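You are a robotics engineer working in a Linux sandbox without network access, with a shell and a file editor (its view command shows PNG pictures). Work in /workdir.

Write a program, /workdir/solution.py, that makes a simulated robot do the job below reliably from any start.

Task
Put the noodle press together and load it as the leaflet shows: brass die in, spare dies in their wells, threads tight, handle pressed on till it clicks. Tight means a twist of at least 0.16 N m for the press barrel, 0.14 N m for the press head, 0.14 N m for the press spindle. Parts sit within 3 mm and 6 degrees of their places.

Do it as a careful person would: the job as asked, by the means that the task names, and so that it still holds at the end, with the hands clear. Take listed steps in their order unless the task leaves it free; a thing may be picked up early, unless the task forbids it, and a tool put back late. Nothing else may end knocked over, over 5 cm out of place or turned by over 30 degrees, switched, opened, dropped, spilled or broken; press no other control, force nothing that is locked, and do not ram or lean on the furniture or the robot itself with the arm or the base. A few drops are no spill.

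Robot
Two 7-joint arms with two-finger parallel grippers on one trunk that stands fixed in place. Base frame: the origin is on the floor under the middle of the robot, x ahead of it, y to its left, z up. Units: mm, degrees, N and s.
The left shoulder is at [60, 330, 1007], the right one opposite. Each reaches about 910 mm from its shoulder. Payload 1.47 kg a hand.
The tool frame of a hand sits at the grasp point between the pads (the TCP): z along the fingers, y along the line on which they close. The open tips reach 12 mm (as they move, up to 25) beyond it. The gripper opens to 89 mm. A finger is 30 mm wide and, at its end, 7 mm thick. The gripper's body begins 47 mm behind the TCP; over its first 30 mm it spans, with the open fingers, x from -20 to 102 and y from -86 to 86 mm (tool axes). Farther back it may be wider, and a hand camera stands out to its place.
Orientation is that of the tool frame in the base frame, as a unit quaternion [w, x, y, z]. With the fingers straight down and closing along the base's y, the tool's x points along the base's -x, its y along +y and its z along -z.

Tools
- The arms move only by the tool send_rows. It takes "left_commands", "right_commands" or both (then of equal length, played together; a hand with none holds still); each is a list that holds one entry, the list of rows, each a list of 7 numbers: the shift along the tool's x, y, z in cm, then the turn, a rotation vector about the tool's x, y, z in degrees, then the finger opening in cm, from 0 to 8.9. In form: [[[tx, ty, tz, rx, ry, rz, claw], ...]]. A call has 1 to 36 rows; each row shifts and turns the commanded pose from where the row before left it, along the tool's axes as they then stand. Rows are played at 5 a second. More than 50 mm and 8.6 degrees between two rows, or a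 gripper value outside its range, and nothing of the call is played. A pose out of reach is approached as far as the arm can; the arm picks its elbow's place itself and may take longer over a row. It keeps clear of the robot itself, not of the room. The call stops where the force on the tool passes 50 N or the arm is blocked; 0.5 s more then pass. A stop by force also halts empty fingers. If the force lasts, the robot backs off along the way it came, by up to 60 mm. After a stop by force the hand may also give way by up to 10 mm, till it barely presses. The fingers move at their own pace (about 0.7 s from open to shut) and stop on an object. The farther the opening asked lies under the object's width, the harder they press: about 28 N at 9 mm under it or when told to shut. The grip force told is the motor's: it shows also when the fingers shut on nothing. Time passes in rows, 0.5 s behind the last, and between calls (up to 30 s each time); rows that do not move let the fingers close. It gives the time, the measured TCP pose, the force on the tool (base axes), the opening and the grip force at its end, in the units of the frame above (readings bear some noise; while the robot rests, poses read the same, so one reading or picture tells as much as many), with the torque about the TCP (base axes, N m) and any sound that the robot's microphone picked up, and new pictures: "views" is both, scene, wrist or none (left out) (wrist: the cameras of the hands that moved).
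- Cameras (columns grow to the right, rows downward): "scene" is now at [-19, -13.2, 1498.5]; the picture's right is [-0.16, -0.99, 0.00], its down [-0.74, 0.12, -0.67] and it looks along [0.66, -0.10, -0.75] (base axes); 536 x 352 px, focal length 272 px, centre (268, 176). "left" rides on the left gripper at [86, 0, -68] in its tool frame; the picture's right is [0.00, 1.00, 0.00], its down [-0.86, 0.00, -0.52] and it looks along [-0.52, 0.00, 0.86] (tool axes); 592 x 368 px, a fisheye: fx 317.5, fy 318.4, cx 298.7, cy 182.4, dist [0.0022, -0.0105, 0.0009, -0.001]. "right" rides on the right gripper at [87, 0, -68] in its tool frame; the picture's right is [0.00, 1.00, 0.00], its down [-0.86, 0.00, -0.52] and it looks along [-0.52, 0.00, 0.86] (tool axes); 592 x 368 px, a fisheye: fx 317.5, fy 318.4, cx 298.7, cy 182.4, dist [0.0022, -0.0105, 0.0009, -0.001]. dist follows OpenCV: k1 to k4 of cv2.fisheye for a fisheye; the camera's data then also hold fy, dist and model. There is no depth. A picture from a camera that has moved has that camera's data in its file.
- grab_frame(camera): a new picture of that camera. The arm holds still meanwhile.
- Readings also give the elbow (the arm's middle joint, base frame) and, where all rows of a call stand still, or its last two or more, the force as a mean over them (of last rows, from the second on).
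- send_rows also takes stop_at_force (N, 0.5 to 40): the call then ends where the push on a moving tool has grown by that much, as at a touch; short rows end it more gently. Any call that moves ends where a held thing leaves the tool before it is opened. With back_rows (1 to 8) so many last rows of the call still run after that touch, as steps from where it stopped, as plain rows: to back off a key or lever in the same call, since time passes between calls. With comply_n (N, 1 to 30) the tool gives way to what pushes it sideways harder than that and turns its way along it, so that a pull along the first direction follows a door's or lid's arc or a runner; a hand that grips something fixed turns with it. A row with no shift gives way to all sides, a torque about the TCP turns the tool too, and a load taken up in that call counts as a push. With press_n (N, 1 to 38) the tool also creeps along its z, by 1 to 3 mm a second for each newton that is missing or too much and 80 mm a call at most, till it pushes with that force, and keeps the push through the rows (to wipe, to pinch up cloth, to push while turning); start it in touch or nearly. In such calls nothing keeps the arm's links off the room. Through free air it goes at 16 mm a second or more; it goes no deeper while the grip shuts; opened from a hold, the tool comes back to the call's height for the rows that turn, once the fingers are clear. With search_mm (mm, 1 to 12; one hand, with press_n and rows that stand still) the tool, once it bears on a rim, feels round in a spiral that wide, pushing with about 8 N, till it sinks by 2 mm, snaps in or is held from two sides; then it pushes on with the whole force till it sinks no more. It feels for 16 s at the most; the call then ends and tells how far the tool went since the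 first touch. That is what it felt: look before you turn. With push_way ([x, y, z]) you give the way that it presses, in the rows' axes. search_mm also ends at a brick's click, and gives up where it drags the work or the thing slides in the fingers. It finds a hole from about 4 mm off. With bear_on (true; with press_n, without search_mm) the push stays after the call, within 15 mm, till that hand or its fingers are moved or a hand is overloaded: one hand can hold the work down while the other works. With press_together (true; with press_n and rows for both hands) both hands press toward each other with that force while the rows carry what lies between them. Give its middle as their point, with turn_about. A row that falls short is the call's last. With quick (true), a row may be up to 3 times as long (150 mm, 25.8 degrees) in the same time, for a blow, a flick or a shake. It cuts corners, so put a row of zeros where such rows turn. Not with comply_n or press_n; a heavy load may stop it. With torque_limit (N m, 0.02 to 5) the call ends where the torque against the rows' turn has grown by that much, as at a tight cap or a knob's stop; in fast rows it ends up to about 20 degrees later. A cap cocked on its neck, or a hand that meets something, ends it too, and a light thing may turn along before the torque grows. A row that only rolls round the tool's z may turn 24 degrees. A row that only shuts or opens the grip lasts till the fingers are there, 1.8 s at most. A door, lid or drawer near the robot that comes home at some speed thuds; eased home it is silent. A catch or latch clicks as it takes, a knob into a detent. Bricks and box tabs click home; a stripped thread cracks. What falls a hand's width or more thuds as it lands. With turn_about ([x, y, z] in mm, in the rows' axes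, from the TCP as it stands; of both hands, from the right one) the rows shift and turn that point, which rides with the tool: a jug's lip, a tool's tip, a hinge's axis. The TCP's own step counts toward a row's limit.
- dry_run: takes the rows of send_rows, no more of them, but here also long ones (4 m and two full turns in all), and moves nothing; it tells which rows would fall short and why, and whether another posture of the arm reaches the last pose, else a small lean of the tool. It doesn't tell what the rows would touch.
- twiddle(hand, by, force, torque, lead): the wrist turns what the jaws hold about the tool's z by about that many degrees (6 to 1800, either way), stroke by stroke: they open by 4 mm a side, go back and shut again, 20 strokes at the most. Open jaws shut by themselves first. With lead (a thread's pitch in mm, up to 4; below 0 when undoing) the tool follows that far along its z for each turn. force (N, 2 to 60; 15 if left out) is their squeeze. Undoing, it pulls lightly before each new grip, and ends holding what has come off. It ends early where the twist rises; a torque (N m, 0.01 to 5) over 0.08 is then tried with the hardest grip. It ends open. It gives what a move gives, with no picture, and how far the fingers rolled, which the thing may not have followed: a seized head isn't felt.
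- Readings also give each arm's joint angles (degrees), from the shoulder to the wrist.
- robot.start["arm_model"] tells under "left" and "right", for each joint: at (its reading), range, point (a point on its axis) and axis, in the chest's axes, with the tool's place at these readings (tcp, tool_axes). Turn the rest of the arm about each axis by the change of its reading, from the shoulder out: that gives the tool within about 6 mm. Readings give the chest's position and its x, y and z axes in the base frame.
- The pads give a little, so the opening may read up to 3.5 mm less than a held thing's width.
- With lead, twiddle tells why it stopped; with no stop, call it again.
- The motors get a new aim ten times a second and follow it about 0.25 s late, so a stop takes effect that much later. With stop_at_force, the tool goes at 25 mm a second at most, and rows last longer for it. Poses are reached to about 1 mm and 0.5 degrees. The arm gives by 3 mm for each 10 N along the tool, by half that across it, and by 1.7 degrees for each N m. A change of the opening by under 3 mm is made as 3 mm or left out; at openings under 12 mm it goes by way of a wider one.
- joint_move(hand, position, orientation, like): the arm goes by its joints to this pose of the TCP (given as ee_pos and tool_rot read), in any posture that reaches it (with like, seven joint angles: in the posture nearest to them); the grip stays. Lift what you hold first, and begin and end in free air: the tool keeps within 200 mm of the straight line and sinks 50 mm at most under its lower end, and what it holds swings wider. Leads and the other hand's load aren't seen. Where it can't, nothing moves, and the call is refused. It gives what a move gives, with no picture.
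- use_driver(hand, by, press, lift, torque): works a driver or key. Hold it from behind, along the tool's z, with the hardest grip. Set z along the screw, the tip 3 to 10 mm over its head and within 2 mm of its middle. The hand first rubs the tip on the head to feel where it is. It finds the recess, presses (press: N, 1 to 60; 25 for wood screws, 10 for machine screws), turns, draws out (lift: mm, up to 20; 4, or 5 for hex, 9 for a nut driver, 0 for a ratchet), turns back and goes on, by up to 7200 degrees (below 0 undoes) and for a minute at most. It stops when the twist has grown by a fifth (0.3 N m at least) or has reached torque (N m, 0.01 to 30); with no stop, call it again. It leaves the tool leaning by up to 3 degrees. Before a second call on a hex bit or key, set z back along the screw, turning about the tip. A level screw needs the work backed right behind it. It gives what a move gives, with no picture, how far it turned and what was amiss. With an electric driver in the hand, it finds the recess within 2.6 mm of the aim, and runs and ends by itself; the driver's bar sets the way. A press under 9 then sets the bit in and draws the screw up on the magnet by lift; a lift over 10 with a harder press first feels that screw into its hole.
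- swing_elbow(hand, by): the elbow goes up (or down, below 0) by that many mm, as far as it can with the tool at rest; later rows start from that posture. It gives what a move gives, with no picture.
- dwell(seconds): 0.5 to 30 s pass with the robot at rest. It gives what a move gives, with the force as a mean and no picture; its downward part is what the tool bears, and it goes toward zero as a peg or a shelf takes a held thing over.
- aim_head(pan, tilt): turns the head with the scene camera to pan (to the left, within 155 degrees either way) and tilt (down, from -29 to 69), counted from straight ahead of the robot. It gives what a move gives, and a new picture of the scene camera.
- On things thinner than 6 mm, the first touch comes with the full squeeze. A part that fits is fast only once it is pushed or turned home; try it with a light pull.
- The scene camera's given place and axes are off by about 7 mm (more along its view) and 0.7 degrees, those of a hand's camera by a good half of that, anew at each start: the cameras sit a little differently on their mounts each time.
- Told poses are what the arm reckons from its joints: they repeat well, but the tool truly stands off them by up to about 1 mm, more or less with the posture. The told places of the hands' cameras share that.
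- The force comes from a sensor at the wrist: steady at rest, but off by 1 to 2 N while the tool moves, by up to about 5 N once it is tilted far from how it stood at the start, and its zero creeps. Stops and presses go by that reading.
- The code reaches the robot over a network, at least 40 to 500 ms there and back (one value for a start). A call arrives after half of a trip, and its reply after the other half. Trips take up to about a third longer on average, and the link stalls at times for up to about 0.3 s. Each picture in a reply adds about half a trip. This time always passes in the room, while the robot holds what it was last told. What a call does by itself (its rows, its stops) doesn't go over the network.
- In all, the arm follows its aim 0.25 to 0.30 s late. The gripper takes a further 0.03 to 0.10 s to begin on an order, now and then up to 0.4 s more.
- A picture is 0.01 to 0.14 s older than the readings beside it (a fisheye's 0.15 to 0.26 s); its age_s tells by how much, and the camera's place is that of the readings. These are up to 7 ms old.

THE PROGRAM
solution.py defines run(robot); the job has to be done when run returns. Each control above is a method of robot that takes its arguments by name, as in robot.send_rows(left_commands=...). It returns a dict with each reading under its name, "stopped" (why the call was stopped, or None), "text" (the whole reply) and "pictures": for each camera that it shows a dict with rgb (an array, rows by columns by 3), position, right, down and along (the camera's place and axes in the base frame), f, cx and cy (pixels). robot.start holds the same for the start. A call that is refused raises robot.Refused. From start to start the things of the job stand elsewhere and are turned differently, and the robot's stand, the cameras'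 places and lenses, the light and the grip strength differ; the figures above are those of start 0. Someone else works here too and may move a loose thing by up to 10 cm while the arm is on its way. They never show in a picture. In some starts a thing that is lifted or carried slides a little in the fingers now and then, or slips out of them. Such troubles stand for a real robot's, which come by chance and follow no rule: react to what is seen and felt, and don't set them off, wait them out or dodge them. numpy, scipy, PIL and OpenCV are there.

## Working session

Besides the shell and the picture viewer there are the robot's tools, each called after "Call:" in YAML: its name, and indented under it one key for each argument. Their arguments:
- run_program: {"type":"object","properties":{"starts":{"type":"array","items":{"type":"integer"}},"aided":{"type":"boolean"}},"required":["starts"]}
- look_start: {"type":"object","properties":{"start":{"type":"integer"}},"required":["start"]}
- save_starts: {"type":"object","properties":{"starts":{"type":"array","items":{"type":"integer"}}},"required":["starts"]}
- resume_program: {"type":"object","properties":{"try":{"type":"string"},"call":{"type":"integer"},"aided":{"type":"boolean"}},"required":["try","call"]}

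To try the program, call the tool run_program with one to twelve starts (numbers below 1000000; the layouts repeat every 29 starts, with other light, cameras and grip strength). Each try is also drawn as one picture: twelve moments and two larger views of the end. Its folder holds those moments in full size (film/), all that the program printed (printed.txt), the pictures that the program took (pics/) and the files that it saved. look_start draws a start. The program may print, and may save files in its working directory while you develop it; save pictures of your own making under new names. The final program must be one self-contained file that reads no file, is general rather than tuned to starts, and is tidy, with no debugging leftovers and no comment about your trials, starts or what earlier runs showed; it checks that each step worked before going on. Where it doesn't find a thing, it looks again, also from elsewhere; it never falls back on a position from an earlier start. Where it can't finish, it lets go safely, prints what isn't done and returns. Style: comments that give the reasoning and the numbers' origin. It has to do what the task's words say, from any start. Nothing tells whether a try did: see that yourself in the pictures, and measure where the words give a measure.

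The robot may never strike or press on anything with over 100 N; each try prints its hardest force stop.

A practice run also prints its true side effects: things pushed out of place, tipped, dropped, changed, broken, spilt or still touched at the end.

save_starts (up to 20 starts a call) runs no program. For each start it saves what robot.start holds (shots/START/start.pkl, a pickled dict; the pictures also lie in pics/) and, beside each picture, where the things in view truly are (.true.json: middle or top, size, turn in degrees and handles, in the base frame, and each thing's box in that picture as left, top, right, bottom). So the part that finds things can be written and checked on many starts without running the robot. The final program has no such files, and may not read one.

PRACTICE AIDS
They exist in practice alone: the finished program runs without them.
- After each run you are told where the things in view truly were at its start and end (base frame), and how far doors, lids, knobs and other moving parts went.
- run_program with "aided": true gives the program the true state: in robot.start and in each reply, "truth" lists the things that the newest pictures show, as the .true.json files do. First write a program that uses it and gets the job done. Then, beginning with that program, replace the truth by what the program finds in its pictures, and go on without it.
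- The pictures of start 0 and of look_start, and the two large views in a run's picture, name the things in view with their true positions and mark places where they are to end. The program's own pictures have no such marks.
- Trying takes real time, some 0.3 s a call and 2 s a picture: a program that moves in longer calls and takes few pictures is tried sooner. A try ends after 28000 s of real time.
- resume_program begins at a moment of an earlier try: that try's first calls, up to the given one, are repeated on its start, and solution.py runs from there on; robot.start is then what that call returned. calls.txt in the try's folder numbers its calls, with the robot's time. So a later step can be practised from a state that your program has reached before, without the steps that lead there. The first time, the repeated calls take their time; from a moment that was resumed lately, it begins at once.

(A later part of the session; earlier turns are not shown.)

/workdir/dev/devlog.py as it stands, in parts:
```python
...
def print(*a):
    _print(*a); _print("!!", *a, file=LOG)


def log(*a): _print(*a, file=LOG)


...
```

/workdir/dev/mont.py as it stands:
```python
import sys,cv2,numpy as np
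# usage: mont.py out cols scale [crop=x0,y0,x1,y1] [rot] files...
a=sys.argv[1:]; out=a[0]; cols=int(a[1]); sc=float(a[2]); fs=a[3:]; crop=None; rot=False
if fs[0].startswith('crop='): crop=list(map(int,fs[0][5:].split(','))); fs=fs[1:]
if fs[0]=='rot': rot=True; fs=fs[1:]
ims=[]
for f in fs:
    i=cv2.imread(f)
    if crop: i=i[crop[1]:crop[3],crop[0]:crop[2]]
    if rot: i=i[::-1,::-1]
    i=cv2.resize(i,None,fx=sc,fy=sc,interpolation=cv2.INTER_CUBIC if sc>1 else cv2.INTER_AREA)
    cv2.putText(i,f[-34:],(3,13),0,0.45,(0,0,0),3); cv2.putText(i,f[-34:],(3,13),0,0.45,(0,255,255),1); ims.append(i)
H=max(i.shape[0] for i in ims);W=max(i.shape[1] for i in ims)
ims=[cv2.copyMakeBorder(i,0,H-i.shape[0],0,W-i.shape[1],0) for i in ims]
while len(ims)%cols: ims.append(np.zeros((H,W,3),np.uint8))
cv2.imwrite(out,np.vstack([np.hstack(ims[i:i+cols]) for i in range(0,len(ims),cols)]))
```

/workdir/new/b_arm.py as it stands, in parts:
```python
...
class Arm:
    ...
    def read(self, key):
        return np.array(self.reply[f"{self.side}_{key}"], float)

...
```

```bash
cd /workdir; for s in 48 52 53 54; do echo == $s; grep -E '^(##|!!|\* plan|\* v.* (study|seated)|   TRUTH)' runs/061_start$s/log.txt | grep -v 'plan.*NONE' | cut -c1-200 | awk '!s[substr($0,1,60)]++' | head -48; done
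```

```text
== 48
* plan brass die left lean10 tilt0 take340 foot[-8.1  0.0 29.5] put[686.8 -53.5 821.0] h-31 l10 sw0 real96
* v025_l_regard_brass_die seated True lk0.68 true [684.0, -51.0, 796.0] 0 stand [685.0, -52.0, 765.0]
* plan barrel left lean13 tilt0 take350 foot[-16.4   0.0  76.0] put[683.6 -51.9 870.3] h19 l13 sw100 real126
## INJECT barrel at 4/16 foot [782.8 143.2 765.5] rel [ 11.9 217.8  30.9] 
!! Trouble: the barrel is not in the left hand.
   TRUTH MOVED barrel [797.0, 244.0, 780.0] [865.0, 53.0, 765.0] 94
* v039_r_regard_barrel study n3 lk0.52 [859.5  97.2 767.7] err[ 0.8 -0.2 -0.4] tilt 94/94 way -82/6.0 [17s]
!! Trouble: no hand can take the barrel where it is.
* v050_l_regard_barrel study n3 lk0.54 [859.2  96.8 767.7] err[ 0.6 -0.6 -0.4] tilt 94/94 way -82/6.0 [23s]
* v061_r_regard_barrel study n3 lk0.51 [859.4  96.9 767.7] err[ 0.7 -0.5 -0.4] tilt 94/94 way -82/6.0 [15s]
* v072_l_regard_barrel study n3 lk0.54 [859.4  96.8 767.7] err[ 0.7 -0.6 -0.4] tilt 94/94 way -82/6.0 [31s]
* v083_r_regard_barrel study n3 lk0.51 [859.3  97.3 767.7] err[ 0.6 -0.2 -0.4] tilt 94/94 way -82/6.0 [19s]
* v094_l_regard_barrel study n3 lk0.55 [859.3  96.8 767.7] err[ 0.8 -0.6 -0.4] tilt 94/94 way -82/6.0 [22s]
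* v105_r_regard_barrel study n3 lk0.51 [859.3  97.0 767.7] err[ 0.6 -0.4 -0.4] tilt 94/94 way -82/6.0 [19s]
* plan black die left lean-10 tilt0 take90 foot[ 8.1  0.0 29.0] put[701.7  13.8 777.5] h76 l-10 sw0 real1326
## INJECT black die at 7/12 foot [670.8  88.9 768.3] rel [-69.0 123.4  33.7] 
!! Trouble: the black die is not in the left hand.
   TRUTH MOVED black die [626.0, 238.0, 744.0] [654.0, 105.0, 744.0] 0
* v128_r_regard_black_die study n3 lk0.86 [653.8 105.0 734.5] err[-0.2 -0.0 -0.5] [5s]
* plan black die left lean10 tilt0 take70 foot[-8.1  0.0 29.0] put[701.7  13.9 777.5] h-104 l10 sw0 real1492
* v134_l_regard_black_die seated True lk0.77 true [701.0, 17.0, 757.0] 0 stand [685.0, -52.0, 765.0]
* plan silver die right lean10 tilt0 take50 foot[-8.1  0.0 29.0] put[ 647.0 -108.5  777.5] h66 l10 sw0 real1537
* v140_r_regard_silver_die seated True lk0.74 true [646.0, -112.0, 757.0] 0 stand [685.0, -52.0, 765.0]
!! Not done: barrel, dough, piston, head, spindle, handle.
== 52
* plan brass die left lean13 tilt0 take330 foot[-10.0   0.0  29.4] put[716.9 -49.8 821.7] h-30 l13 sw0 real83
## INJECT brass die at 8/9 foot [714.3 -48.4 811.3] rel [ 0.1 -0.2 76.5] 
!! Trouble: the brass die is not in the left hand.
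   TRUTH MOVED brass die [582.0, 52.0, 744.0] [639.0, 70.0, 744.0] 180
* v034_r_regard_brass_die study n3 lk0.86 [639.5  69.8 734.8] err[ 0.5 -0.2 -0.2] tilt 0/180 way -95/97.0 [14s]
* plan brass die left lean13 tilt0 take190 foot[-10.0   0.0  29.4] put[717.3 -49.9 821.7] h-30 l13 sw0 real175
* v039_l_regard_brass_die seated True lk0.82 true [714.0, -48.0, 796.0] 180 stand [714.0, -48.0, 765.0]
* plan barrel left lean19 tilt0 take350 foot[-24.4   0.0  74.1] put[713.2 -48.4 870.8] h10 l19 sw80 real213
## INJECT barrel at 7/15 foot [781.2  72.5 790.5] rel [ 91.6 103.3  55.7] 
!! Trouble: the barrel is not in the left hand.
   TRUTH MOVED barrel [811.0, 227.0, 780.0] [800.0, -3.0, 764.0] 94
* v053_r_regard_barrel study n3 lk0.57 [795.0  40.9 768.0] err[ 0.1 -0.7  0.8] tilt 94/94 way -84/24.0 [14s]
!! Trouble: no hand can take the barrel where it is.
* v064_l_regard_barrel study n3 lk0.61 [795.4  40.1 768.0] err[ 0.5 -1.5  0.8] tilt 94/94 way -83/24.0 [17s]
* v075_r_regard_barrel study n3 lk0.58 [795.0  40.8 768.0] err[ 0.1 -0.8  0.8] tilt 94/94 way -84/24.0 [23s]
* v086_l_regard_barrel study n3 lk0.61 [795.6  40.4 768.0] err[ 0.7 -1.2  0.8] tilt 94/94 way -84/24.0 [16s]
* v097_r_regard_barrel study n3 lk0.57 [795.2  40.9 768.0] err[ 0.2 -0.7  0.8] tilt 94/94 way -84/24.0 [15s]
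* v108_l_regard_barrel study n3 lk0.61 [795.3  40.5 768.0] err[ 0.5 -1.1  0.8] tilt 94/94 way -83/24.0 [14s]
* v119_r_regard_barrel study n3 lk0.56 [795.2  40.8 768.0] err[ 0.3 -0.8  0.8] tilt 94/94 way -83/24.0 [10s]
* plan black die left lean10 tilt0 take300 foot[-8.1  0.0 29.0] put[688.5  14.3 777.8] h-77 l10 sw0 real1383
!! Trouble: the black die is no longer where it was.
* plan black die left lean10 tilt0 take290 foot[-8.1  0.0 29.0] put[688.6  14.4 777.8] h-77 l10 sw0 real1468
* v144_l_regard_black_die seated True lk0.65 true [687.0, 18.0, 757.0] 0 stand [714.0, -48.0, 765.0]
* plan silver die right lean-10 tilt0 take270 foot[ 8.1  0.0 29.0] put[ 716.9 -116.0  777.8] h-77 l-10 sw0 real1522
## INJECT silver die at 5/11 foot [ 644.7 -175.0  763.6] rel [ -95.2 -108.9   28.8] 
!! Trouble: the silver die is not in the right hand.
   TRUTH MOVED silver die [557.0, -244.0, 744.0] [635.0, -184.0, 744.0] 0
* v159_r_regard_silver_die study n3 lk0.80 [ 634.6 -184.1  734.8] err[-0.4 -0.1 -0.2] [6s]
* plan silver die right lean-10 tilt0 take180 foot[ 8.1  0.0 29.0] put[ 717.6 -116.3  777.8] h-78 l-10 sw0 real1659
* v165_r_regard_silver_die seated True lk0.83 true [718.0, -118.0, 757.0] 0 stand [714.0, -48.0, 765.0]
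!! Not done: barrel, dough, piston, head, spindle, handle.
== 53
* plan brass die left lean10 tilt0 take330 foot[-8.1  0.0 29.5] put[672.7 -48.6 821.7] h-32 l10 sw0 real91
!! Trouble: the brass die is not in the left hand.
   TRUTH MOVED brass die [552.0, 72.0, 744.0] [558.0, 78.0, 744.0] 0
* v034_r_regard_brass_die study n3 lk0.83 [558.3  78.3 735.3] err[0.3 0.3 0.3] [14s]
* plan brass die left lean10 tilt0 take60 foot[-8.1  0.0 29.5] put[672.7 -47.6 821.7] h-32 l10 sw0 real178
!! Trouble: the brass die is no longer where it was.
* v047_r_regard_brass_die study n3 lk0.83 [516.2  22.9 735.3] err[ 0.2 -0.1  0.3] [11s]
* plan brass die left lean10 tilt0 take170 foot[-8.1  0.0 29.5] put[672.9 -47.8 821.7] h-32 l10 sw0 real266
* v052_l_regard_brass_die seated True lk0.79 true [671.0, -46.0, 796.0] 0 stand [670.0, -47.0, 765.0]
* plan barrel left lean25 tilt0 take350 foot[-31.3   0.0  72.1] put[668.4 -48.4 871.9] h28 l25 sw120 real302
## INJECT barrel at 3/18 foot [781.8 210.0 747.2] rel [105.7 259.8  11.9] 
!! Trouble: the barrel is not in the left hand.
   TRUTH MOVED barrel [863.0, 251.0, 780.0] [830.0, 211.0, 780.0] 0
* v066_l_regard_barrel study n3 lk0.66 [830.4 210.3 735.3] err[ 0.4 -0.7  0.3] [30s]
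* plan barrel left lean19 tilt0 take160 foot[-24.4   0.0  74.1] put[669.5 -46.7 871.3] h28 l19 sw120 real463
* plan barrel left lean10 tilt0 take0 foot[-12.8   0.0  76.6] put[669.9 -48.1 870.9] h28 l10 sw120 real510
* plan dough right lean10 tilt0 take10 foot[-7.8  0.0 49.5] put[669.5 -47.2 906.4] h25 l10 sw0 real605
   TRUTH MOVED barrel [670.0, -47.0, 837.0] [670.0, -47.0, 832.0] 0
## INJECT dough at 10/13 foot [660.9 -82.8 902.2] rel [ -8.5 -36.2 166.9] 
!! Trouble: the dough is not in the right hand.
   TRUTH MOVED dough [630.0, -209.0, 757.0] [602.0, -244.0, 757.0] 92
* v082_l_regard_dough seated False lk0.51 true [602.0, -244.0, 757.0] 92 stand [670.0, -47.0, 765.0]
!! Trouble: the dough is not in its place.
* v093_r_regard_dough study n3 lk0.58 [ 614.5 -227.5  756.6] err[-0.9 -0.9 -0.4] tilt 90/92 way -127/138.0 [15s]
* plan dough right lean65 tilt90 take0 foot[-16.9   0.0  17.7] put[ 685.9 -503.9  768.7] h-56 l41 sw0 real770
* v098_r_regard_dough study n3 lk0.67 [ 682.5 -500.1  735.3] err[ 0.5 -0.1  0.3] tilt 0/180 way -128/151.0 [8s]
* plan dough right lean10 tilt0 take110 foot[-7.8  0.0 49.5] put[669.6 -46.7 906.4] h25 l10 sw0 real817
* v102_r_regard_dough seated True lk0.59 true [671.0, -45.0, 827.0] 180 stand [670.0, -47.0, 765.0]
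* plan piston right lean10 tilt0 take350 foot[-8.6  0.0 35.9] put[672.3 -45.1 905.1] h25 l10 sw0 real851
* v107_r_regard_piston seated True lk0.84 true [670.0, -46.0, 861.0] 0 stand [670.0, -47.0, 765.0]
* plan head left lean16 tilt0 take340 foot[-13.3   0.0  41.2] put[671.8 -45.3 917.5] h28 l16 sw120 real878
## INJECT head at 13/15 foot [682.9 -32.2 902.6] rel [ 12.0  14.1 167.3] thud
!! Trouble: the head is not in the left hand.
   TRUTH MOVED head [801.0, 113.0, 751.0] [888.0, 103.0, 753.0] 173
   TRUTH MOVED leaflet [1038.0, -68.0, 868.0] [1042.0, -69.0, 868.0] 0
* v121_r_regard_head study n3 lk0.87 [887.7 104.0 766.8] err[-0.3  1.0 -2.2] tilt 180/173 way 1/10.0 [11s]
* plan head left lean-128 tilt-180 take350 foot[ 4.9  0.0 -0.3] put[606.3 309.6 769.4] h57 l-38 sw0 real1020
* v127_l_regard_head study n3 lk0.86 [584.9 276.6 766.8] err[-303.1  173.6   -2.2] tilt 180/173 way 24/9.0 [13s]
* plan head left lean-128 tilt-180 take30 foot[ 4.9  0.0 -0.3] put[606.3 309.6 769.4] h57 l-38 sw0 real1076
!! Trouble: the head is no longer where it was.
* v144_l_regard_head study n3 lk0.86 [571.5 267.2 766.8] err[-12.5  -9.8  -0.2] tilt 180/180 way 33/71.0 [13s]
* plan head left lean-128 tilt-180 take20 foot[ 4.9  0.0 -0.3] put[606.3 309.6 769.4] h57 l-38 sw0 real1233
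* v161_l_regard_head study n3 lk0.86 [588.2 268.5 766.8] err[ 0.2 -0.5 -0.2] tilt 180/180 way 31/76.0 [9s]
* v167_l_regard_head study n3 lk0.56 [582.5 269.8 757.9] err[-9.9  8.3 -6.5] tilt 147/180 way -240/76.0 [7s]
* plan head left lean-119 tilt-147 take180 foot[5.5 0.0 0.6] put[606.0 309.2 769.7] h57 l-29 sw0 real1423
!! Trouble: the left hand did not arrive (7 mm off).
   TRUTH MOVED head [579.0, 271.0, 751.0] [597.0, 290.0, 751.0] 180
* v181_l_regard_head study n3 lk0.86 [597.2 289.2 766.8] err[ 0.2 -0.8 -0.2] tilt 180/180 way 6/-171.0 [6s]
== 54
* plan brass die left lean13 tilt0 take330 foot[-10.0   0.0  29.4] put[712.8 -50.0 820.8] h-30 l13 sw0 real101
## INJECT brass die at 6/9 foot [674.9 -39.3 821.7] rel [-35.7   7.2  87.7] 
!! Trouble: the brass die is not in the left hand.
   TRUTH MOVED brass die [552.0, -11.0, 744.0] [615.0, -52.0, 744.0] 180
* v034_r_regard_brass_die study n3 lk0.83 [614.5 -52.4 733.9] err[-0.5 -0.4 -1.1] tilt 0/180 way -222/-75.0 [6s]
* plan brass die right lean10 tilt0 take220 foot[-8.1  0.0 29.5] put[712.9 -47.0 820.4] h23 l10 sw0 real211
* v039_r_regard_brass_die seated True lk0.82 true [711.0, -49.0, 796.0] 180 stand [711.0, -49.0, 765.0]
* plan barrel left lean19 tilt0 take0 foot[-24.4   0.0  74.1] put[709.0 -48.7 869.9] h10 l19 sw80 real243
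## INJECT barrel at 14/17 foot [709.0  -9.3 834.4] rel [ -3.0  39.2 100.5] 
!! Trouble: the barrel is not in the left hand.
   TRUTH MOVED black die [565.0, 88.0, 744.0] [540.0, 103.0, 744.0] 0
   TRUTH MOVED barrel [704.0, 286.0, 780.0] [595.0, 105.0, 765.0] 94
* v053_l_regard_barrel study n3 lk0.57 [575.6  65.5 767.1] err[-0.2  1.0 -1.0] tilt 94/94 way 65/-28.0 [27s]
* plan barrel left lean-57 tilt-94 take180 foot[42.4  0.0 32.8] put[600.9 238.9 796.5] h-49 l-39 sw0 real380
* v059_l_regard_barrel study n3 lk0.77 [610.3 228.7 733.9] err[-0.7 -0.3 -1.1] [29s]
* plan barrel left lean19 tilt0 take350 foot[-24.4   0.0  74.1] put[709.6 -48.3 869.9] h10 l19 sw80 real455
* plan barrel left lean22 tilt0 take0 foot[-28.4   0.0  73.1] put[709.3 -48.9 870.4] h20 l22 sw100 real502
* plan dough right lean10 tilt0 take10 foot[-7.8  0.0 49.5] put[709.4 -48.9 905.1] h23 l10 sw0 real630
   TRUTH MOVED barrel [711.0, -49.0, 838.0] [711.0, -49.0, 832.0] 0
* v068_r_regard_dough seated True lk0.68 true [711.0, -47.0, 827.0] 0 stand [711.0, -49.0, 765.0]
* plan piston right lean10 tilt0 take0 foot[-8.6  0.0 35.9] put[712.5 -47.5 903.8] h23 l10 sw0 real663
!! Trouble: the piston is not in the right hand.
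   TRUTH MOVED piston [531.0, -358.0, 747.0] [609.0, -362.0, 747.0] 0
* v081_r_regard_piston study n3 lk0.89 [ 608.1 -362.2  733.9] err[-0.9 -0.2 -1.1] [12s]
* plan piston right lean10 tilt0 take210 foot[-8.6  0.0 35.9] put[712.4 -47.3 903.8] h23 l10 sw0 real758
* v086_r_regard_piston seated True lk0.85 true [711.0, -48.0, 861.0] 0 stand [711.0, -49.0, 765.0]
* plan head left lean22 tilt0 take340 foot[-16.1   0.0  40.9] put[709.8 -48.7 916.9] h10 l22 sw80 real794
* plan head left lean25 tilt0 take0 foot[-17.7   0.0  40.4] put[709.4 -48.8 917.1] h20 l25 sw100 real846
* plan spindle right lean16 tilt0 take0 foot[-17.1   0.0  66.3] put[709.9 -50.4 960.4] h73 l16 sw100 real978
   TRUTH MOVED head [711.0, -49.0, 890.0] [711.0, -49.0, 885.0] 0
## INJECT spindle at 7/22 foot [ 741.0 -226.8  747.9] rel [  40.1 -176.3   14.0] 
!! Trouble: the right hand did not arrive (9 mm off).
!! Trouble: the right hand did not arrive (8 mm off).
   TRUTH MOVED spindle [711.0, -57.0, 938.0] [747.0, -358.0, 756.0] 64
!! Trouble: the spindle is no longer where it was.
* v117_r_regard_spindle study n3 lk0.49 [ 715.2 -344.6  738.7] err[-0.5  0.2 -0.3] tilt 63/64 way -23/-109.0 [5s]
!! Trouble: no hand can take the spindle where it is.
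* v128_r_regard_spindle study n3 lk0.50 [ 715.4 -344.7  737.8] err[-0.4  0.2 -0.9] tilt 63/64 way -23/-109.0 [8s]
* v139_r_regard_spindle study n3 lk0.50 [ 715.4 -344.6  738.3] err[-0.4  0.4 -0.5] tilt 63/64 way -23/-109.0 [5s]
* v150_r_regard_spindle study n3 lk0.48 [ 715.3 -345.0  738.1] err[-0.4  0.3 -0.6] tilt 63/64 way -22/-109.0 [6s]
* v161_r_regard_spindle study n3 lk0.50 [ 715.2 -345.0  737.8] err[-0.5  0.2 -0.8] tilt 63/64 way -22/-109.0 [4s]
* plan black die left lean-19 tilt0 take100 foot[11.4  0.0 29.1] put[702.9  20.7 778.2] h97 l-19 sw0 real1510
* v175_l_regard_black_die seated True lk0.70 true [703.0, 22.0, 757.0] 0 stand [711.0, -49.0, 765.0]
* plan silver die right lean-19 tilt0 take300 foot[11.4  0.0 29.1] put[ 695.7 -116.3  778.2] h-103 l-19 sw0 real1556
## INJECT silver die at 6/11 foot [ 693.1 -194.3  753.7] rel [  -8.4 -146.6   19.8] 
!! Trouble: the silver die is not in the right hand.
   TRUTH MOVED silver die [692.0, -330.0, 744.0] [692.0, -221.0, 744.0] 0
* v190_r_regard_silver_die study n3 lk0.84 [ 691.4 -220.9  733.9] err[-0.6  0.1 -1.1] [8s]
```

```bash
cd /workdir && grep -n -A22 'INJECT spindle' runs/061_start54/log.txt | cut -c1-220; echo; awk '/v121_r_regard_head study/,/v144_l_regard_head study/' runs/061_start53/log.txt | cut -c1-220 | grep -v '^     '; cd dev; python3 mont.py /tmp/m.png 3 0.7 ../runs/061_start53/v12[2-9]*.png ../runs/061_start53/v13[0-3]*.png
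```

```text
305:## INJECT spindle at 7/22 foot [ 741.0 -226.8  747.9] rel [  40.1 -176.3   14.0] 
306-* v095_r_fetch_spindle slide lk0.07 by[0.0 0.0 0.0] err[-1.6  8.4 14.1] tilt 0/14 way 74/-11.0
307-* v095_r_fetch_spindle refit lk0.58 err[-0.8  0.5 -1.1]
308- lower<engage t858 r n1 h73 l16 d[-0.1  1.2  9.1] F[-2.0  0.5 10.2] Tz-0.07 g22.2/28 foot180.1  
309-!! Trouble: the right hand did not arrive (9 mm off).
310- free_hand t861 r n7 h74 l16 d[ 0.6 -1.0 -9.0] F[-1.0 -0.8 -0.4] Tz-0.05 g22.2/28 foot196.1  
311-!! Trouble: the right hand did not arrive (8 mm off).
312- free_hand t869 r n7 h-3 l16 d[0.3 0.6 0.7] F[-0.8 -0.8 -0.9] Tz0.01 g21.4/28 foot43.8  
313- set_down<free_hand t874 r n17 h-3 l16 d[0.0 0.0 0.0] F[-0.5 -0.9  0.2] Tz0.02 g21.4/28 foot10.8  the force on the tool changed by as much as was a 
314- let_go<set_down t876 r n0 h-3 l16 d[ 0.0 -0.1  0.0] F[-0.7 -0.9 -0.1] Tz0.02 g33.5/0 foot10.8  
315- let_go<set_down t878 r n5 h-3 l16 d[-0.0 -0.1 -0.2] F[-0.9 -0.8  0.2] Tz0.02 g33.5/0  
316-   TRUTH MOVED spindle [711.0, -57.0, 938.0] [747.0, -358.0, 756.0] 64
317- park<travel t891 r n3 h0 l20 d[ 0.2 -0.0 -0.3] F[-1.2 -0.6 -0.4] Tz0.02 g59.7/0  
318-* v103_l_survey_ survey stand [710.8 -48.3 733.9] err[-0.2  0.7 -1.1] leaflet [ 904.0 -114.0  733.9]
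319-     silver die [ 691.1 -330.1  733.9] t0 err[-0.9 -0.1 -1.1]
320-     holder [ 764.0 -365.1  733.9] t0 
321-     handle [ 856.3 -141.8  733.9] t0 err[-1.7  0.2 -1.1] tilt 0/0 way -262/-82.0
322-     black die [539.3 103.0 733.9] t0 err[-0.7  0.0 -1.1]
323-     spindle [ 434.5 -384.7  759.3] t102 err[-275.3  -27.4   -4.6] tilt 102/64 way -1/-109.0 [79s]
324- park<travel t938 l n13 h-0 l20 d[0.5 0.9 0.5] F[-1.5 -1.0 -0.4] Tz0.07 g60.5/0  
325-!! Trouble: the spindle is no longer where it was.
326- free_hand t954 r n0 h-43 l10 d[-0.1  0.0 -0.1] F[-0.6 -1.2 -0.0] Tz0.02 g71.8/0  
327- free_hand t956 r n5 h-43 l10 d[-0.4  0.5  0.1] F[-0.6 -1.1  0.1] Tz0.02 g71.8/0  

* v121_r_regard_head study n3 lk0.87 [887.7 104.0 766.8] err[-0.3  1.0 -2.2] tilt 180/173 way 1/10.0 [11s]
* plan head left lean-128 tilt-180 take350 foot[ 4.9  0.0 -0.3] put[606.3 309.6 769.4] h57 l-38 sw0 real1020
 park<pick t792 r n22 h-0 l20 d[-0.8 -0.8 -2.2] F[-0.2  0.3  0.4] Tz-0.05 g60.8/0  
 park<travel t795 r n3 h0 l20 d[-0.8 -0.6  0.8] F[0.1 0.6 0.2] Tz-0.05 g60.8/0  
* v122_l_pick_head locate lk0.74 err[-0.4  0.1 -2.2] tilt 180/173 way 1/10.0
* v123_l_pick_head locate lk0.79 err[-1.6 -0.3 -2.2] tilt 180/173 way 1/10.0
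 pick<stand_up t803 l n1 h-9 l52 d[0.1 0.0 0.1] F[ 0.5 -1.7  0.1] Tz0.19 g77.5/0  
 pick<stand_up t805 l n8 h-9 l52 d[ 0.2 -0.1  0.1] F[ 0.7 -1.9  0.2] Tz0.21 g77.5/0  
 pick<stand_up t806 l n0 h-9 l52 d[0.0 0.1 0.3] F[ 0.4 -1.8  0.1] Tz0.20 g61.1/28  
* v124_l_pick_head locate lk0.75 err[-0.7 -0.5 -2.2] tilt 180/173 way 1/9.0
 pick<stand_up t808 l n5 h-9 l52 d[-0.4  0.3 -0.7] F[ 0.5 -1.8 -0.9] Tz0.22 g61.1/27 foot71.8  
 set_down<stand_up t816 l n10 h57 l-38 d[0.0 0.0 0.0] F[-0.7  0.1 -0.4] Tz0.05 g61.1/27 foot29.5  the force on the tool changed by as much as was a 
 let_go<set_down t817 l n0 h57 l-38 d[0.0 0.0 0.0] F[-0.8  0.1 -0.4] Tz0.06 g74.4/0 foot29.5  
 let_go<set_down t819 l n6 h57 l-38 d[-0.1  0.3  0.1] F[-0.6 -0.1 -0.6] Tz0.05 g74.4/0  
* v127_l_regard_head study n3 lk0.86 [584.9 276.6 766.8] err[-303.1  173.6   -2.2] tilt 180/173 way 24/9.0 [13s]
* plan head left lean-128 tilt-180 take30 foot[ 4.9  0.0 -0.3] put[606.3 309.6 769.4] h57 l-38 sw0 real1076
* v128_l_pick_head locate lk0.82 err[-303.7  174.5   -2.2] tilt 180/173 way 24/9.0
* v129_l_pick_head locate lk0.81 err[-303.5  174.0   -2.2] tilt 180/173 way 24/9.0
 pick<stand_up t842 l n1 h54 l52 d[-0.6 -0.3  0.4] F[ 0.8 -1.7  0.4] Tz0.20 g78.4/0  
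 pick<stand_up t845 l n8 h55 l52 d[ 0.3  0.2 -0.6] F[ 0.6 -1.6  0.6] Tz0.18 g78.4/0  
 pick<stand_up t846 l n1 h54 l52 d[ 0.1 -0.4 -0.5] F[ 0.7 -1.7  0.3] Tz0.21 g78.4/0  
 pick<stand_up t847 l n1 h55 l52 d[0.3 0.5 0.7] F[ 0.6 -1.5  0.4] Tz0.17 g78.4/0  
 pick<stand_up t848 l n0 h55 l52 d[0.1 0.3 0.7] F[ 0.6 -1.4  0.5] Tz0.17 g61.1/28  
* v130_l_pick_head locate lk0.77 err[ 0.4 -0.0 -0.2] tilt 180/180 way 24/71.0
 pick<stand_up t850 l n2 h55 l52 d[-0.3 -0.2 -0.3] F[ 0.6 -1.5 -0.6] Tz0.18 g61.1/28 foot42.2  
 set_down<stand_up t856 l n9 h57 l-38 d[0.0 0.0 0.0] F[-0.7 -0.1 -0.2] Tz0.05 g61.1/28 foot30.3  the force on the tool changed by as much as was a 
 let_go<set_down t857 l n0 h57 l-38 d[-0.2  0.1  0.0] F[-0.7 -0.0 -0.5] Tz0.05 g73.2/0 foot30.3  
 let_go<set_down t860 l n6 h57 l-38 d[-0.6  0.2 -0.2] F[-0.7 -0.1 -0.4] Tz0.05 g73.2/0  
!! Trouble: the head is no longer where it was.
 free_hand t876 l n0 h-39 l10 d[0.0 0.0 0.1] F[-0.3 -0.5 -0.3] Tz0.02 g72.5/0  
 free_hand t878 l n5 h-39 l10 d[ 0.0  0.7 -0.0] F[-0.1 -0.5 -0.4] Tz0.02 g72.5/0  
 park<travel t889 l n3 h-0 l20 d[0.3 0.3 0.3] F[-0.1 -0.6 -0.5] Tz0.03 g60.5/0  
* v141_r_survey_ survey stand [670.5 -46.0 735.3] err[0.5 1.0 0.3] leaflet [943.0 -93.0 735.3]
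 park<travel t932 r n10 h0 l20 d[ 0.9 -0.6 -0.4] F[ 0.1  0.3 -0.0] Tz-0.04 g60.8/0  
* v144_l_regard_head study n3 lk0.86 [571.5 267.2 766.8] err[-12.5  -9.8  -0.2] tilt 180/180 way 33/71.0 [13s]
```

View /tmp/m.png

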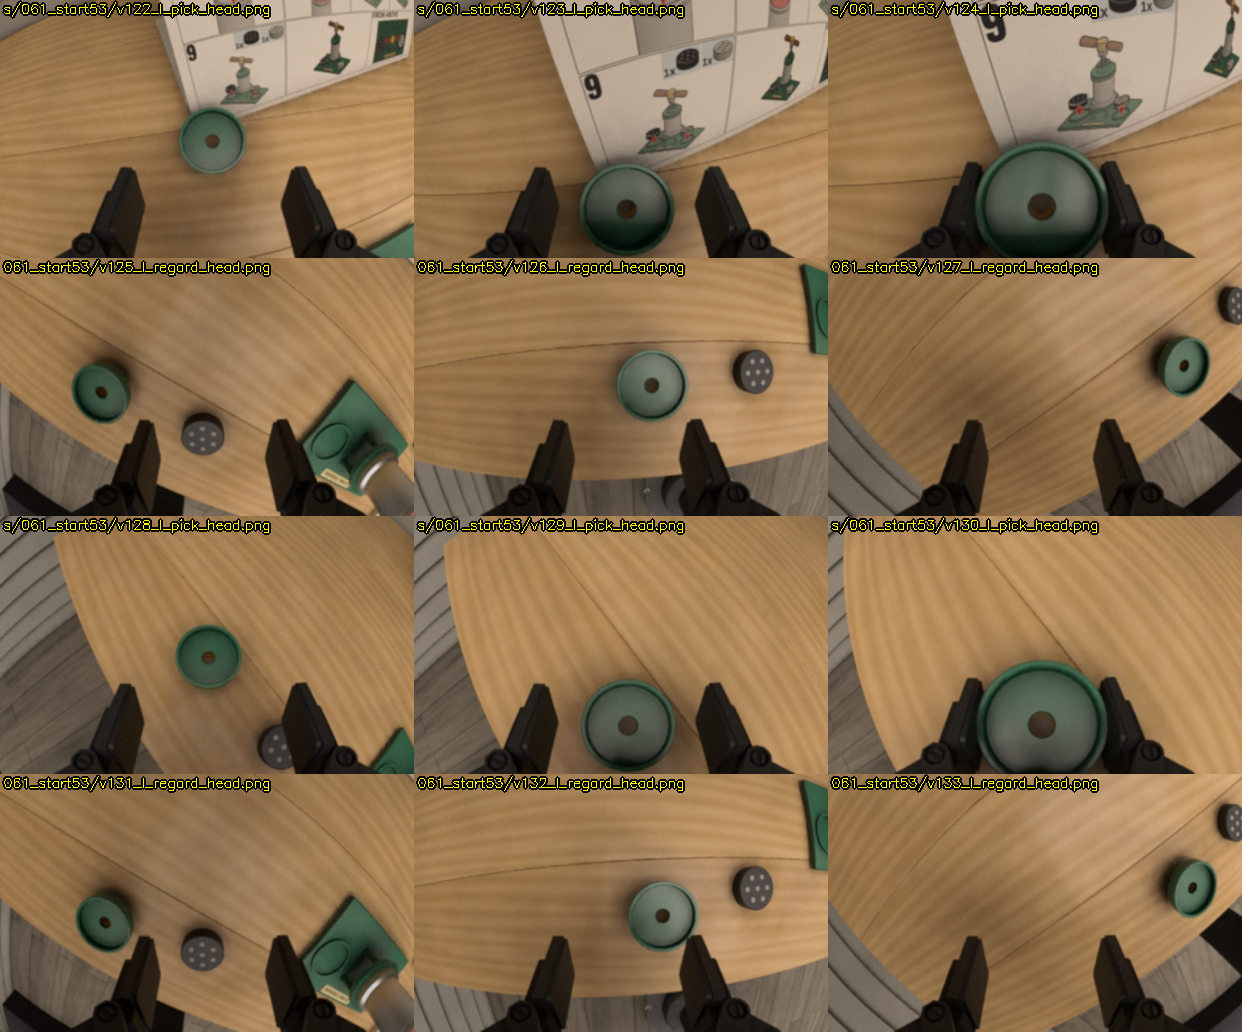

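```bash
cd /workdir && cat > dev/real.py <<'EOF'
import glob,re,sys
n=0
for f in sorted(glob.glob('/workdir/runs/*/log.txt')):
    if f.split('/')[3][:3] < (sys.argv[1] if len(sys.argv)>1 else '000'): continue
    L=open(f).read().split('\n'); n+=1
    for i,l in enumerate(L):
        if l.startswith('!! Trouble') and ('is not in the' in l and 'hand' in l or 'left the tool' in l) and not any('INJECT' in x for x in L[max(0,i-3):i]):
            m=next((x for x in L[i:i+14] if 'TRUTH MOVED' in x),'')
            prev=next(x for x in L[i-1::-1] if x.startswith(' ') and not x.startswith('  '))
            print(f.split('/')[3],l[12:50],'|',prev[:28],'|',m[15:])
print(n)
EOF
python3 dev/real.py; grep -n -B12 -A25 'left the tool' runs/061_start50/log.txt | cut -c1-190 | grep -v '^[0-9]*-     ' | head -70
```

```text
030_start18 the dough is not in the right hand. |  pick<fetch t350 r n0 h90 l1 | 
030_start18 the dough is not in the right hand. |  pick<fetch t404 r n0 h90 l1 | 
030_start18 the dough is not in the right hand. |  pick<fetch t457 r n0 h80 l1 | 
030_start18 the dough is not in the left hand. |  pick<fetch t500 l n0 h-60 l | 
030_start18 the dough is not in the right hand. |  pick<fetch t541 r n0 h80 l1 | 
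030_start18 the dough is not in the right hand. |  pick<fetch t590 r n0 h80 l1 | 
030_start21 the dough is not in the left hand. |  pick<fetch t315 l n0 h-60 l | 
030_start21 the black die is not in the left hand. |  pick<fetch t894 l n3 h110 l | black die [564.0, 94.0, 744.0] [607.0, 70.0, 744.0] 0
030_start25 the dough is not in the right hand. |  pick<fetch t257 r n3 h10 l1 | dough [690.0, -250.0, 757.0] [686.0, -221.0, 757.0] 0
030_start25 the dough is not in the right hand. |  pick<fetch t302 r n0 h10 l1 | 
030_start4 the dough is not in the right hand. |  pick<fetch t336 r n0 h30 l1 | 
030_start4 the dough is not in the right hand. |  pick<fetch t397 r n0 h40 l1 | 
031_start1 the spindle is not in the right hand. |  pick<fetch t512 r n0 h10 l1 | 
031_start8 the dough is not in the right hand. |  pick<fetch t340 r n3 h20 l1 | dough [738.0, -109.0, 925.0] [783.0, -94.0, 827.0] 0
031_start8 the handle is not in the right hand. |  pick<fetch t861 r n0 h88 l3 | handle [719.0, -284.0, 745.0] [732.0, -289.0, 745.0] 0
031_start8 the handle is not in the right hand. |  pick<fetch t913 r n3 h96 l3 | handle [732.0, -289.0, 745.0] [774.0, -267.0, 745.0] 180
031_start8 the handle is not in the right hand. |  pick<fetch t964 r n3 h-58 l | handle [773.0, -267.0, 745.0] [790.0, -221.0, 745.0] 180
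032_start13 the piston is not in the right hand. |  pick<fetch t335 r n3 h0 l10 | piston [662.0, -376.0, 747.0] [440.0, 77.0, 12.0] 180
032_start20 the piston is not in the right hand. |  pick<fetch t300 r n3 h-0 l1 | piston [677.0, -297.0, 747.0] [680.0, -277.0, 747.0] 0
035_start26 the dough is not in the right hand. |  pick<fetch t320 r n0 h20 l1 | 
035_start8 the silver die is not in the right han |  pick<fetch t932 r n2 h-110  | silver die [591.0, -217.0, 744.0] [616.0, -200.0, 744.0] 0
036_start31 the head is not in the left hand. |  pick<fetch t687 l n2 h-20 l | head [777.0, 126.0, 751.0] [736.0, 46.0, 760.0] 18
036_start35 the piston is not in the right hand. |  pick<stand_up t571 r n0 h20 | 
036_start35 the piston is not in the right hand. |  pick<stand_up t645 r n0 h20 | 
036_start35 the piston is not in the right hand. |  pick<stand_up t721 r n0 h20 | 
036_start35 the piston is not in the right hand. |  pick<stand_up t799 r n0 h20 | 
036_start35 the piston is not in the right hand. |  pick<stand_up t873 r n0 h20 | 
036_start35 the piston is not in the right hand. |  pick<stand_up t952 r n0 h20 | piston [742.0, -47.0, 884.0] [535.0, -420.0, 952.0] 91
054_start36 the brass die is not in the left hand. |  pick<fetch t104 l n2 h-30 l | brass die [550.0, 37.0, 744.0] [619.0, 1.0, 744.0] 0
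054_start37 the barrel is not in the left hand. |  free_hand t140 l n7 h9 l25  | barrel [724.0, -65.0, 838.0] [705.0, 79.0, 780.0] 180
054_start40 the barrel is not in the left hand. |  pick<fetch t281 l n0 h-0 l1 | barrel [756.0, 294.0, 780.0] [816.0, 312.0, 780.0] 0
055_start42 the piston is not in the right hand. |  pick<stand_up t490 r n0 h19 | 
055_start42 the piston is not in the right hand. |  pick<stand_up t555 r n0 h20 | 
055_start42 the piston is not in the right hand. |  pick<stand_up t626 r n0 h18 | 
055_start42 the piston is not in the right hand. |  pick<stand_up t695 r n0 h20 | 
055_start42 the piston is not in the right hand. |  pick<stand_up t765 r n0 h20 | 
055_start42 the piston is not in the right hand. |  pick<stand_up t834 r n0 h16 | 
055_start47 the barrel is not in the right hand. |  pick<stand_up t273 r n0 h39 | 
055_start47 the barrel is not in the right hand. |  pick<stand_up t379 r n0 h39 | 
055_start47 the barrel is not in the right hand. |  pick<stand_up t491 r n0 h40 | 
055_start47 the barrel is not in the right hand. |  pick<stand_up t596 r n0 h40 | 
055_start47 the barrel is not in the right hand. |  pick<stand_up t705 r n0 h39 | 
055_start47 the barrel is not in the right hand. |  pick<stand_up t811 r n0 h39 | 
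055_start47 the barrel is not in the right hand. |  pick<stand_up t914 r n0 h39 | 
056_start48 the handle is not in the right hand. |  pick<fetch t1382 r n2 h-60  | handle [764.0, -250.0, 745.0] [748.0, -189.0, 745.0] 180
056_start52 the barrel is not in the left hand. |  pick<stand_up t420 l n0 h-8 | 
056_start52 the barrel is not in the left hand. |  pick<stand_up t526 l n0 h-8 | 
056_start52 the barrel is not in the left hand. |  pick<stand_up t629 l n0 h-8 | 
056_start52 the barrel is not in the left hand. |  pick<stand_up t825 l n0 h-8 | 
056_start52 the barrel is not in the left hand. |  pick<stand_up t928 l n0 h-8 | 
056_start53 the brass die is not in the left hand. |  pick<fetch t104 l n2 h-30 l | brass die [552.0, 72.0, 744.0] [587.0, 15.0, 750.0] 18
061_start50 the right hand did not arrive (stopped |  pick<fetch t509 r n2 h-12 l | 
061_start53 the brass die is not in the left hand. |  pick<fetch t94 l n0 h-30 l1 | brass die [552.0, 72.0, 744.0] [558.0, 78.0, 744.0] 0
061_start54 the piston is not in the right hand. |  pick<fetch t579 r n0 h0 l10 | piston [531.0, -358.0, 747.0] [609.0, -362.0, 747.0] 0
86
173- pick<stand_up t472 r n0 h14 l10 d[0.2 0.4 0.8] F[-0.0  0.0  0.4] Tz0.00 g39.4/2  
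174- pick<stand_up t474 r n2 h14 l10 d[-0.5 -0.1 -0.8] F[ 0.4 -0.1 -1.2] Tz0.00 g39.1/2 foot9.6  
175- set_down<stand_up t480 r n8 h-12 l10 d[0.0 0.0 0.0] F[ 0.3  0.1 -1.1] Tz-0.01 g39.1/2 foot-1.0  the force on the tool changed by as much as was a 
176- let_go<set_down t482 r n0 h-12 l10 d[ 0.0 -0.2  0.2] F[ 0.3  0.1 -0.4] Tz-0.01 g55.1/0 foot-0.8  
177- let_go<set_down t484 r n5 h-12 l10 d[ 0.5  0.2 -0.1] F[ 0.5  0.1 -0.3] Tz-0.01 g55.1/0  
178-* v062_r_regard_dough study n3 lk0.70 [ 596.1 -449.3  734.4] err[ 0.1  0.7 -0.6] [4s]
179-* plan dough right lean19 tilt0 take110 foot[-15.7   0.0  49.2] put[765.3 -47.9 907.0] h22 l19 sw0 real549
180-* v063_r_pick_dough locate lk0.75 err[-0.0  0.4 -0.6]
181-* v064_r_pick_dough locate lk0.46 err[ 0.3  0.5 -0.6]
182- pick<fetch t503 r n1 h-11 l19 d[-0.2 -0.1 -0.7] F[ 0.7  0.4 -0.4] Tz-0.04 g59.8/0  
183- pick<fetch t505 r n5 h-11 l19 d[0.2 0.2 0.3] F[ 0.6  0.5 -0.3] Tz-0.03 g59.8/0  
184- pick<fetch t507 r n0 h-11 l19 d[-0.1  0.3  0.2] F[0.5 0.7 0.0] Tz-0.03 g39.4/1  
185: pick<fetch t509 r n2 h-12 l19 d[ 0.0 -0.1  0.1] F[ 0.8  0.3 -0.0] Tz-0.05 g39.1/1 foot10.1  the held thing left the tool; the commanded pose  
186:!! Trouble: the right hand did not arrive (stopped in row 3 (right hand): the held thing left the tool; the commanded pose is now the measured one).
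187- free_hand t511 r n7 h-12 l19 d[ 0.4  0.1 -0.2] F[ 0.5  0.5 -1.2] Tz-0.03 g39.1/1 foot34.9  
188- set_down<free_hand t514 r n9 h-12 l19 d[0.0 0.0 0.0] F[ 0.6  0.5 -1.0] Tz-0.04 g39.1/1 foot9.8  the force on the tool changed by as much as was a 
189- let_go<set_down t516 r n0 h-12 l19 d[0.0 0.1 0.0] F[ 0.6  0.6 -0.4] Tz-0.04 g55.1/0 foot9.8  
190- let_go<set_down t518 r n3 h-12 l19 d[-0.4  0.5 -0.0] F[ 0.6  0.7 -0.3] Tz-0.03 g55.1/0  
191- park<travel t531 r n3 h0 l20 d[ 0.5 -0.1  0.6] F[ 0.5  0.4 -0.6] Tz-0.03 g59.8/0  
192-* v072_l_survey_ survey stand [766.6 -47.4 734.4] err[ 1.6  0.6 -0.6] leaflet [886.0 -36.0 734.4]
201- park<travel t551 l n15 h-0 l20 d[1.1 0.5 0.0] F[0.0 0.8 0.7] Tz-0.01 g60.5/0  
202-* v075_r_regard_dough study n3 lk0.69 [ 598.3 -449.3  734.4] err[ 0.3  0.7 -0.6] [7s]
203-* plan dough right lean19 tilt0 take110 foot[-15.7   0.0  49.2] put[765.5 -47.9 907.0] h22 l19 sw0 real616
204-* v076_r_pick_dough locate lk0.74 err[-0.3  0.5 -0.6]
205-* v077_r_pick_dough locate lk0.46 err[ 0.5  0.7 -0.6]
206- pick<fetch t573 r n1 h-12 l19 d[-0.0 -0.0  0.7] F[ 0.9  0.8 -0.4] Tz-0.06 g59.8/0  
207- pick<fetch t575 r n6 h-12 l19 d[ 0.1 -0.5 -0.1] F[ 0.7  0.6 -0.2] Tz-0.04 g59.8/0  
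208- pick<fetch t576 r n1 h-12 l19 d[-0.0  0.4  0.1] F[ 0.9  0.7 -0.3] Tz-0.04 g59.8/0  
209- pick<fetch t578 r n0 h-12 l19 d[-0.1  0.1  0.1] F[0.7 0.7 0.0] Tz-0.06 g39.4/2  
210- pick<fetch t580 r n2 h-12 l19 d[-0.3 -0.3 -0.6] F[ 0.8  0.8 -1.0] Tz-0.05 g39.1/2 foot10.4  
211-* v078_r_fetch_dough slide lk0.39 by[0.0 0.0 0.0] err[-0.1 -0.2 -0.5]
```

```bash
cd /workdir && grep -h -E 'pick<(fetch|stand_up).* n0 .* g(3[0-9]|4[01])\.[0-9]/[0-9]+ ' runs/0[3-6]*/log.txt | grep -o -E 'g[0-9.]+/[0-9]+' | awk -F'[g/]' '{printf "%d %d\n",$2+0.5,$3}' | sort | uniq -c; grep -l 'g3[5-8]\.[0-9]/[1-9] ' runs/0*/log.txt | head; grep -h -i 'dent\|spoil' runs/*/printed.txt | head
```

```text
      1 31 26
     17 33 28
     10 34 0
      1 34 27
     42 34 28
      1 36 5
      2 37 2
      3 37 3
      2 38 1
      5 38 2
     20 38 3
      3 38 4
      1 39 0
      5 39 1
     26 39 2
     13 39 3
      1 39 4
      1 39 5
      1 39 7
      1 40 0
      7 40 1
     20 40 2
      1 40 3
      1 40 4
      1 41 6
runs/029_start0/log.txt
runs/030_start18/log.txt
runs/030_start25/log.txt
runs/030_start4/log.txt
runs/031_start1/log.txt
runs/031_start2/log.txt
runs/031_start3/log.txt
runs/031_start5/log.txt
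runs/031_start6/log.txt
runs/031_start7/log.txt
```

```bash
cd /workdir && for f in runs/0[3-6]*/log.txt; do grep -H -E 'pick<(fetch|stand_up).* n0 .* g(3[5-9]|4[01])\.[0-9]/[0-9] ' $f | sed -E 's/runs\/(.*)\/log.txt:.* t([0-9]+) .* l(-?[0-9]+) d.*(g[0-9.]+\/[0-9]+).*/\1 t\2 l\3 \4/' | tr '\n' ';' | sed -E 's/;0[0-9]+_start[0-9]+/;/g'; echo; done | grep -v '^$' | cut -c1-170 | awk 'NR%1==0' | tail -62
```

```text
030_start18 t319 l10 g38.7/3;
030_start21 t280 l19 g39.2/7;
030_start25 t255 l10 g38.8/2; t302 l10 g40.4/0; t344 l10 g38.4/2;
030_start4 t302 l10 g38.9/2;
031_start1 t287 l10 g38.5/3;
031_start2 t328 l10 g38.4/3;
031_start3 t264 l10 g38.1/3;
031_start5 t285 l10 g38.1/3;
031_start6 t276 l13 g38.9/5; t278 l13 g38.0/2;
031_start7 t296 l10 g38.2/3;
031_start8 t338 l19 g37.7/4;
031_start9 t260 l10 g38.4/4;
032_start10 t280 l10 g38.2/3;
032_start11 t342 l19 g38.3/3;
032_start12 t300 l10 g38.4/3;
032_start13 t300 l10 g38.4/3;
032_start14 t253 l10 g38.5/4;
032_start15 t281 l16 g37.9/3;
032_start16 t282 l10 g38.2/3;
032_start17 t261 l10 g38.3/3;
032_start19 t264 l10 g38.0/3;
032_start20 t267 l10 g38.4/3;
032_start22 t324 l10 g38.4/3;
032_start23 t301 l10 g38.3/3;
035_start13 t292 l10 g38.4/3;
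035_start20 t270 l10 g38.4/3;
035_start26 t320 l16 g38.9/0; t374 l16 g38.0/2;
035_start27 t286 l10 g36.3/5;
035_start28 t334 l16 g37.9/3;
035_start8 t289 l10 g37.9/3;
036_start31 t535 l10 g38.9/2; t536 l10 g38.9/3;
036_start32 t465 l10 g38.7/2; t466 l10 g38.7/3; t542 l10 g38.7/3; t543 l10 g38.7/3; t582 l37 g38.7/2; t583 l37 g38.7/2; t619 l10 g38.7/2; t620 l10 g38.7/2;
036_start33 t548 l10 g38.8/2; t550 l10 g38.8/2; t624 l40 g38.8/2; t625 l40 g38.8/3; t658 l10 g38.8/3; t659 l10 g38.8/3;
036_start34 t423 l10 g38.8/1; t424 l10 g38.8/1; t428 l10 g36.8/3; t429 l10 g36.8/3; t490 l10 g38.5/2; t494 l10 g38.1/4; t495 l10 g38.1/2; t498 l10 g38.1/1; t500 l10 g38.1
036_start35 t304 l13 g39.3/2; t305 l13 g39.3/2; t381 l40 g38.7/3; t383 l40 g39.3/2; t419 l13 g38.7/3; t421 l13 g38.7/2;
049_start200 t277 l13 g39.6/2;
049_start202 t278 l10 g38.1/3;
049_start203 t302 l10 g40.0/2;
054_start36 t497 l10 g39.7/1; t564 l37 g39.1/3; t599 l22 g39.7/2;
054_start37 t436 l10 g39.5/2; t504 l10 g39.2/2;
054_start39 t383 l10 g39.6/2; t450 l37 g40.0/1; t451 l37 g39.6/2; t486 l10 g39.2/1;
054_start41 t266 l10 g39.6/2; t341 l43 g39.6/2; t382 l13 g39.6/1;
055_start42 t357 l10 g39.6/2;
055_start43 t625 l-10 g40.7/6; t626 l-10 g39.6/1;
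055_start44 t459 l16 g39.9/4; t461 l16 g39.5/2;
055_start45 t333 l10 g39.7/2;
055_start46 t357 l10 g39.5/2; t430 l10 g39.5/2;
056_start48 t418 l10 g39.6/2; t514 l-10 g39.6/1; t555 l10 g39.1/2;
056_start49 t379 l10 g39.7/2; t458 l16 g40.0/2; t460 l16 g39.2/2; t511 l40 g38.7/3; t606 l10 g40.0/3; t607 l10 g39.7/1;
056_start50 t440 l19 g39.4/2; t528 l-13 g39.1/2; t580 l52 g39.4/1; t627 l19 g38.8/2;
056_start51 t607 l10 g39.6/2;
061_start50 t392 l19 g39.4/2; t472 l10 g39.4/2; t507 l19 g39.4/1; t578 l19 g39.4/2;
061_start51 t560 l10 g39.2/2;
061_start53 t488 l10 g38.4/2; t611 l-25 g40.0/2; t612 l-25 g40.0/1; t647 l10 g39.7/2;
061_start54 t547 l10 g40.2/2;
```

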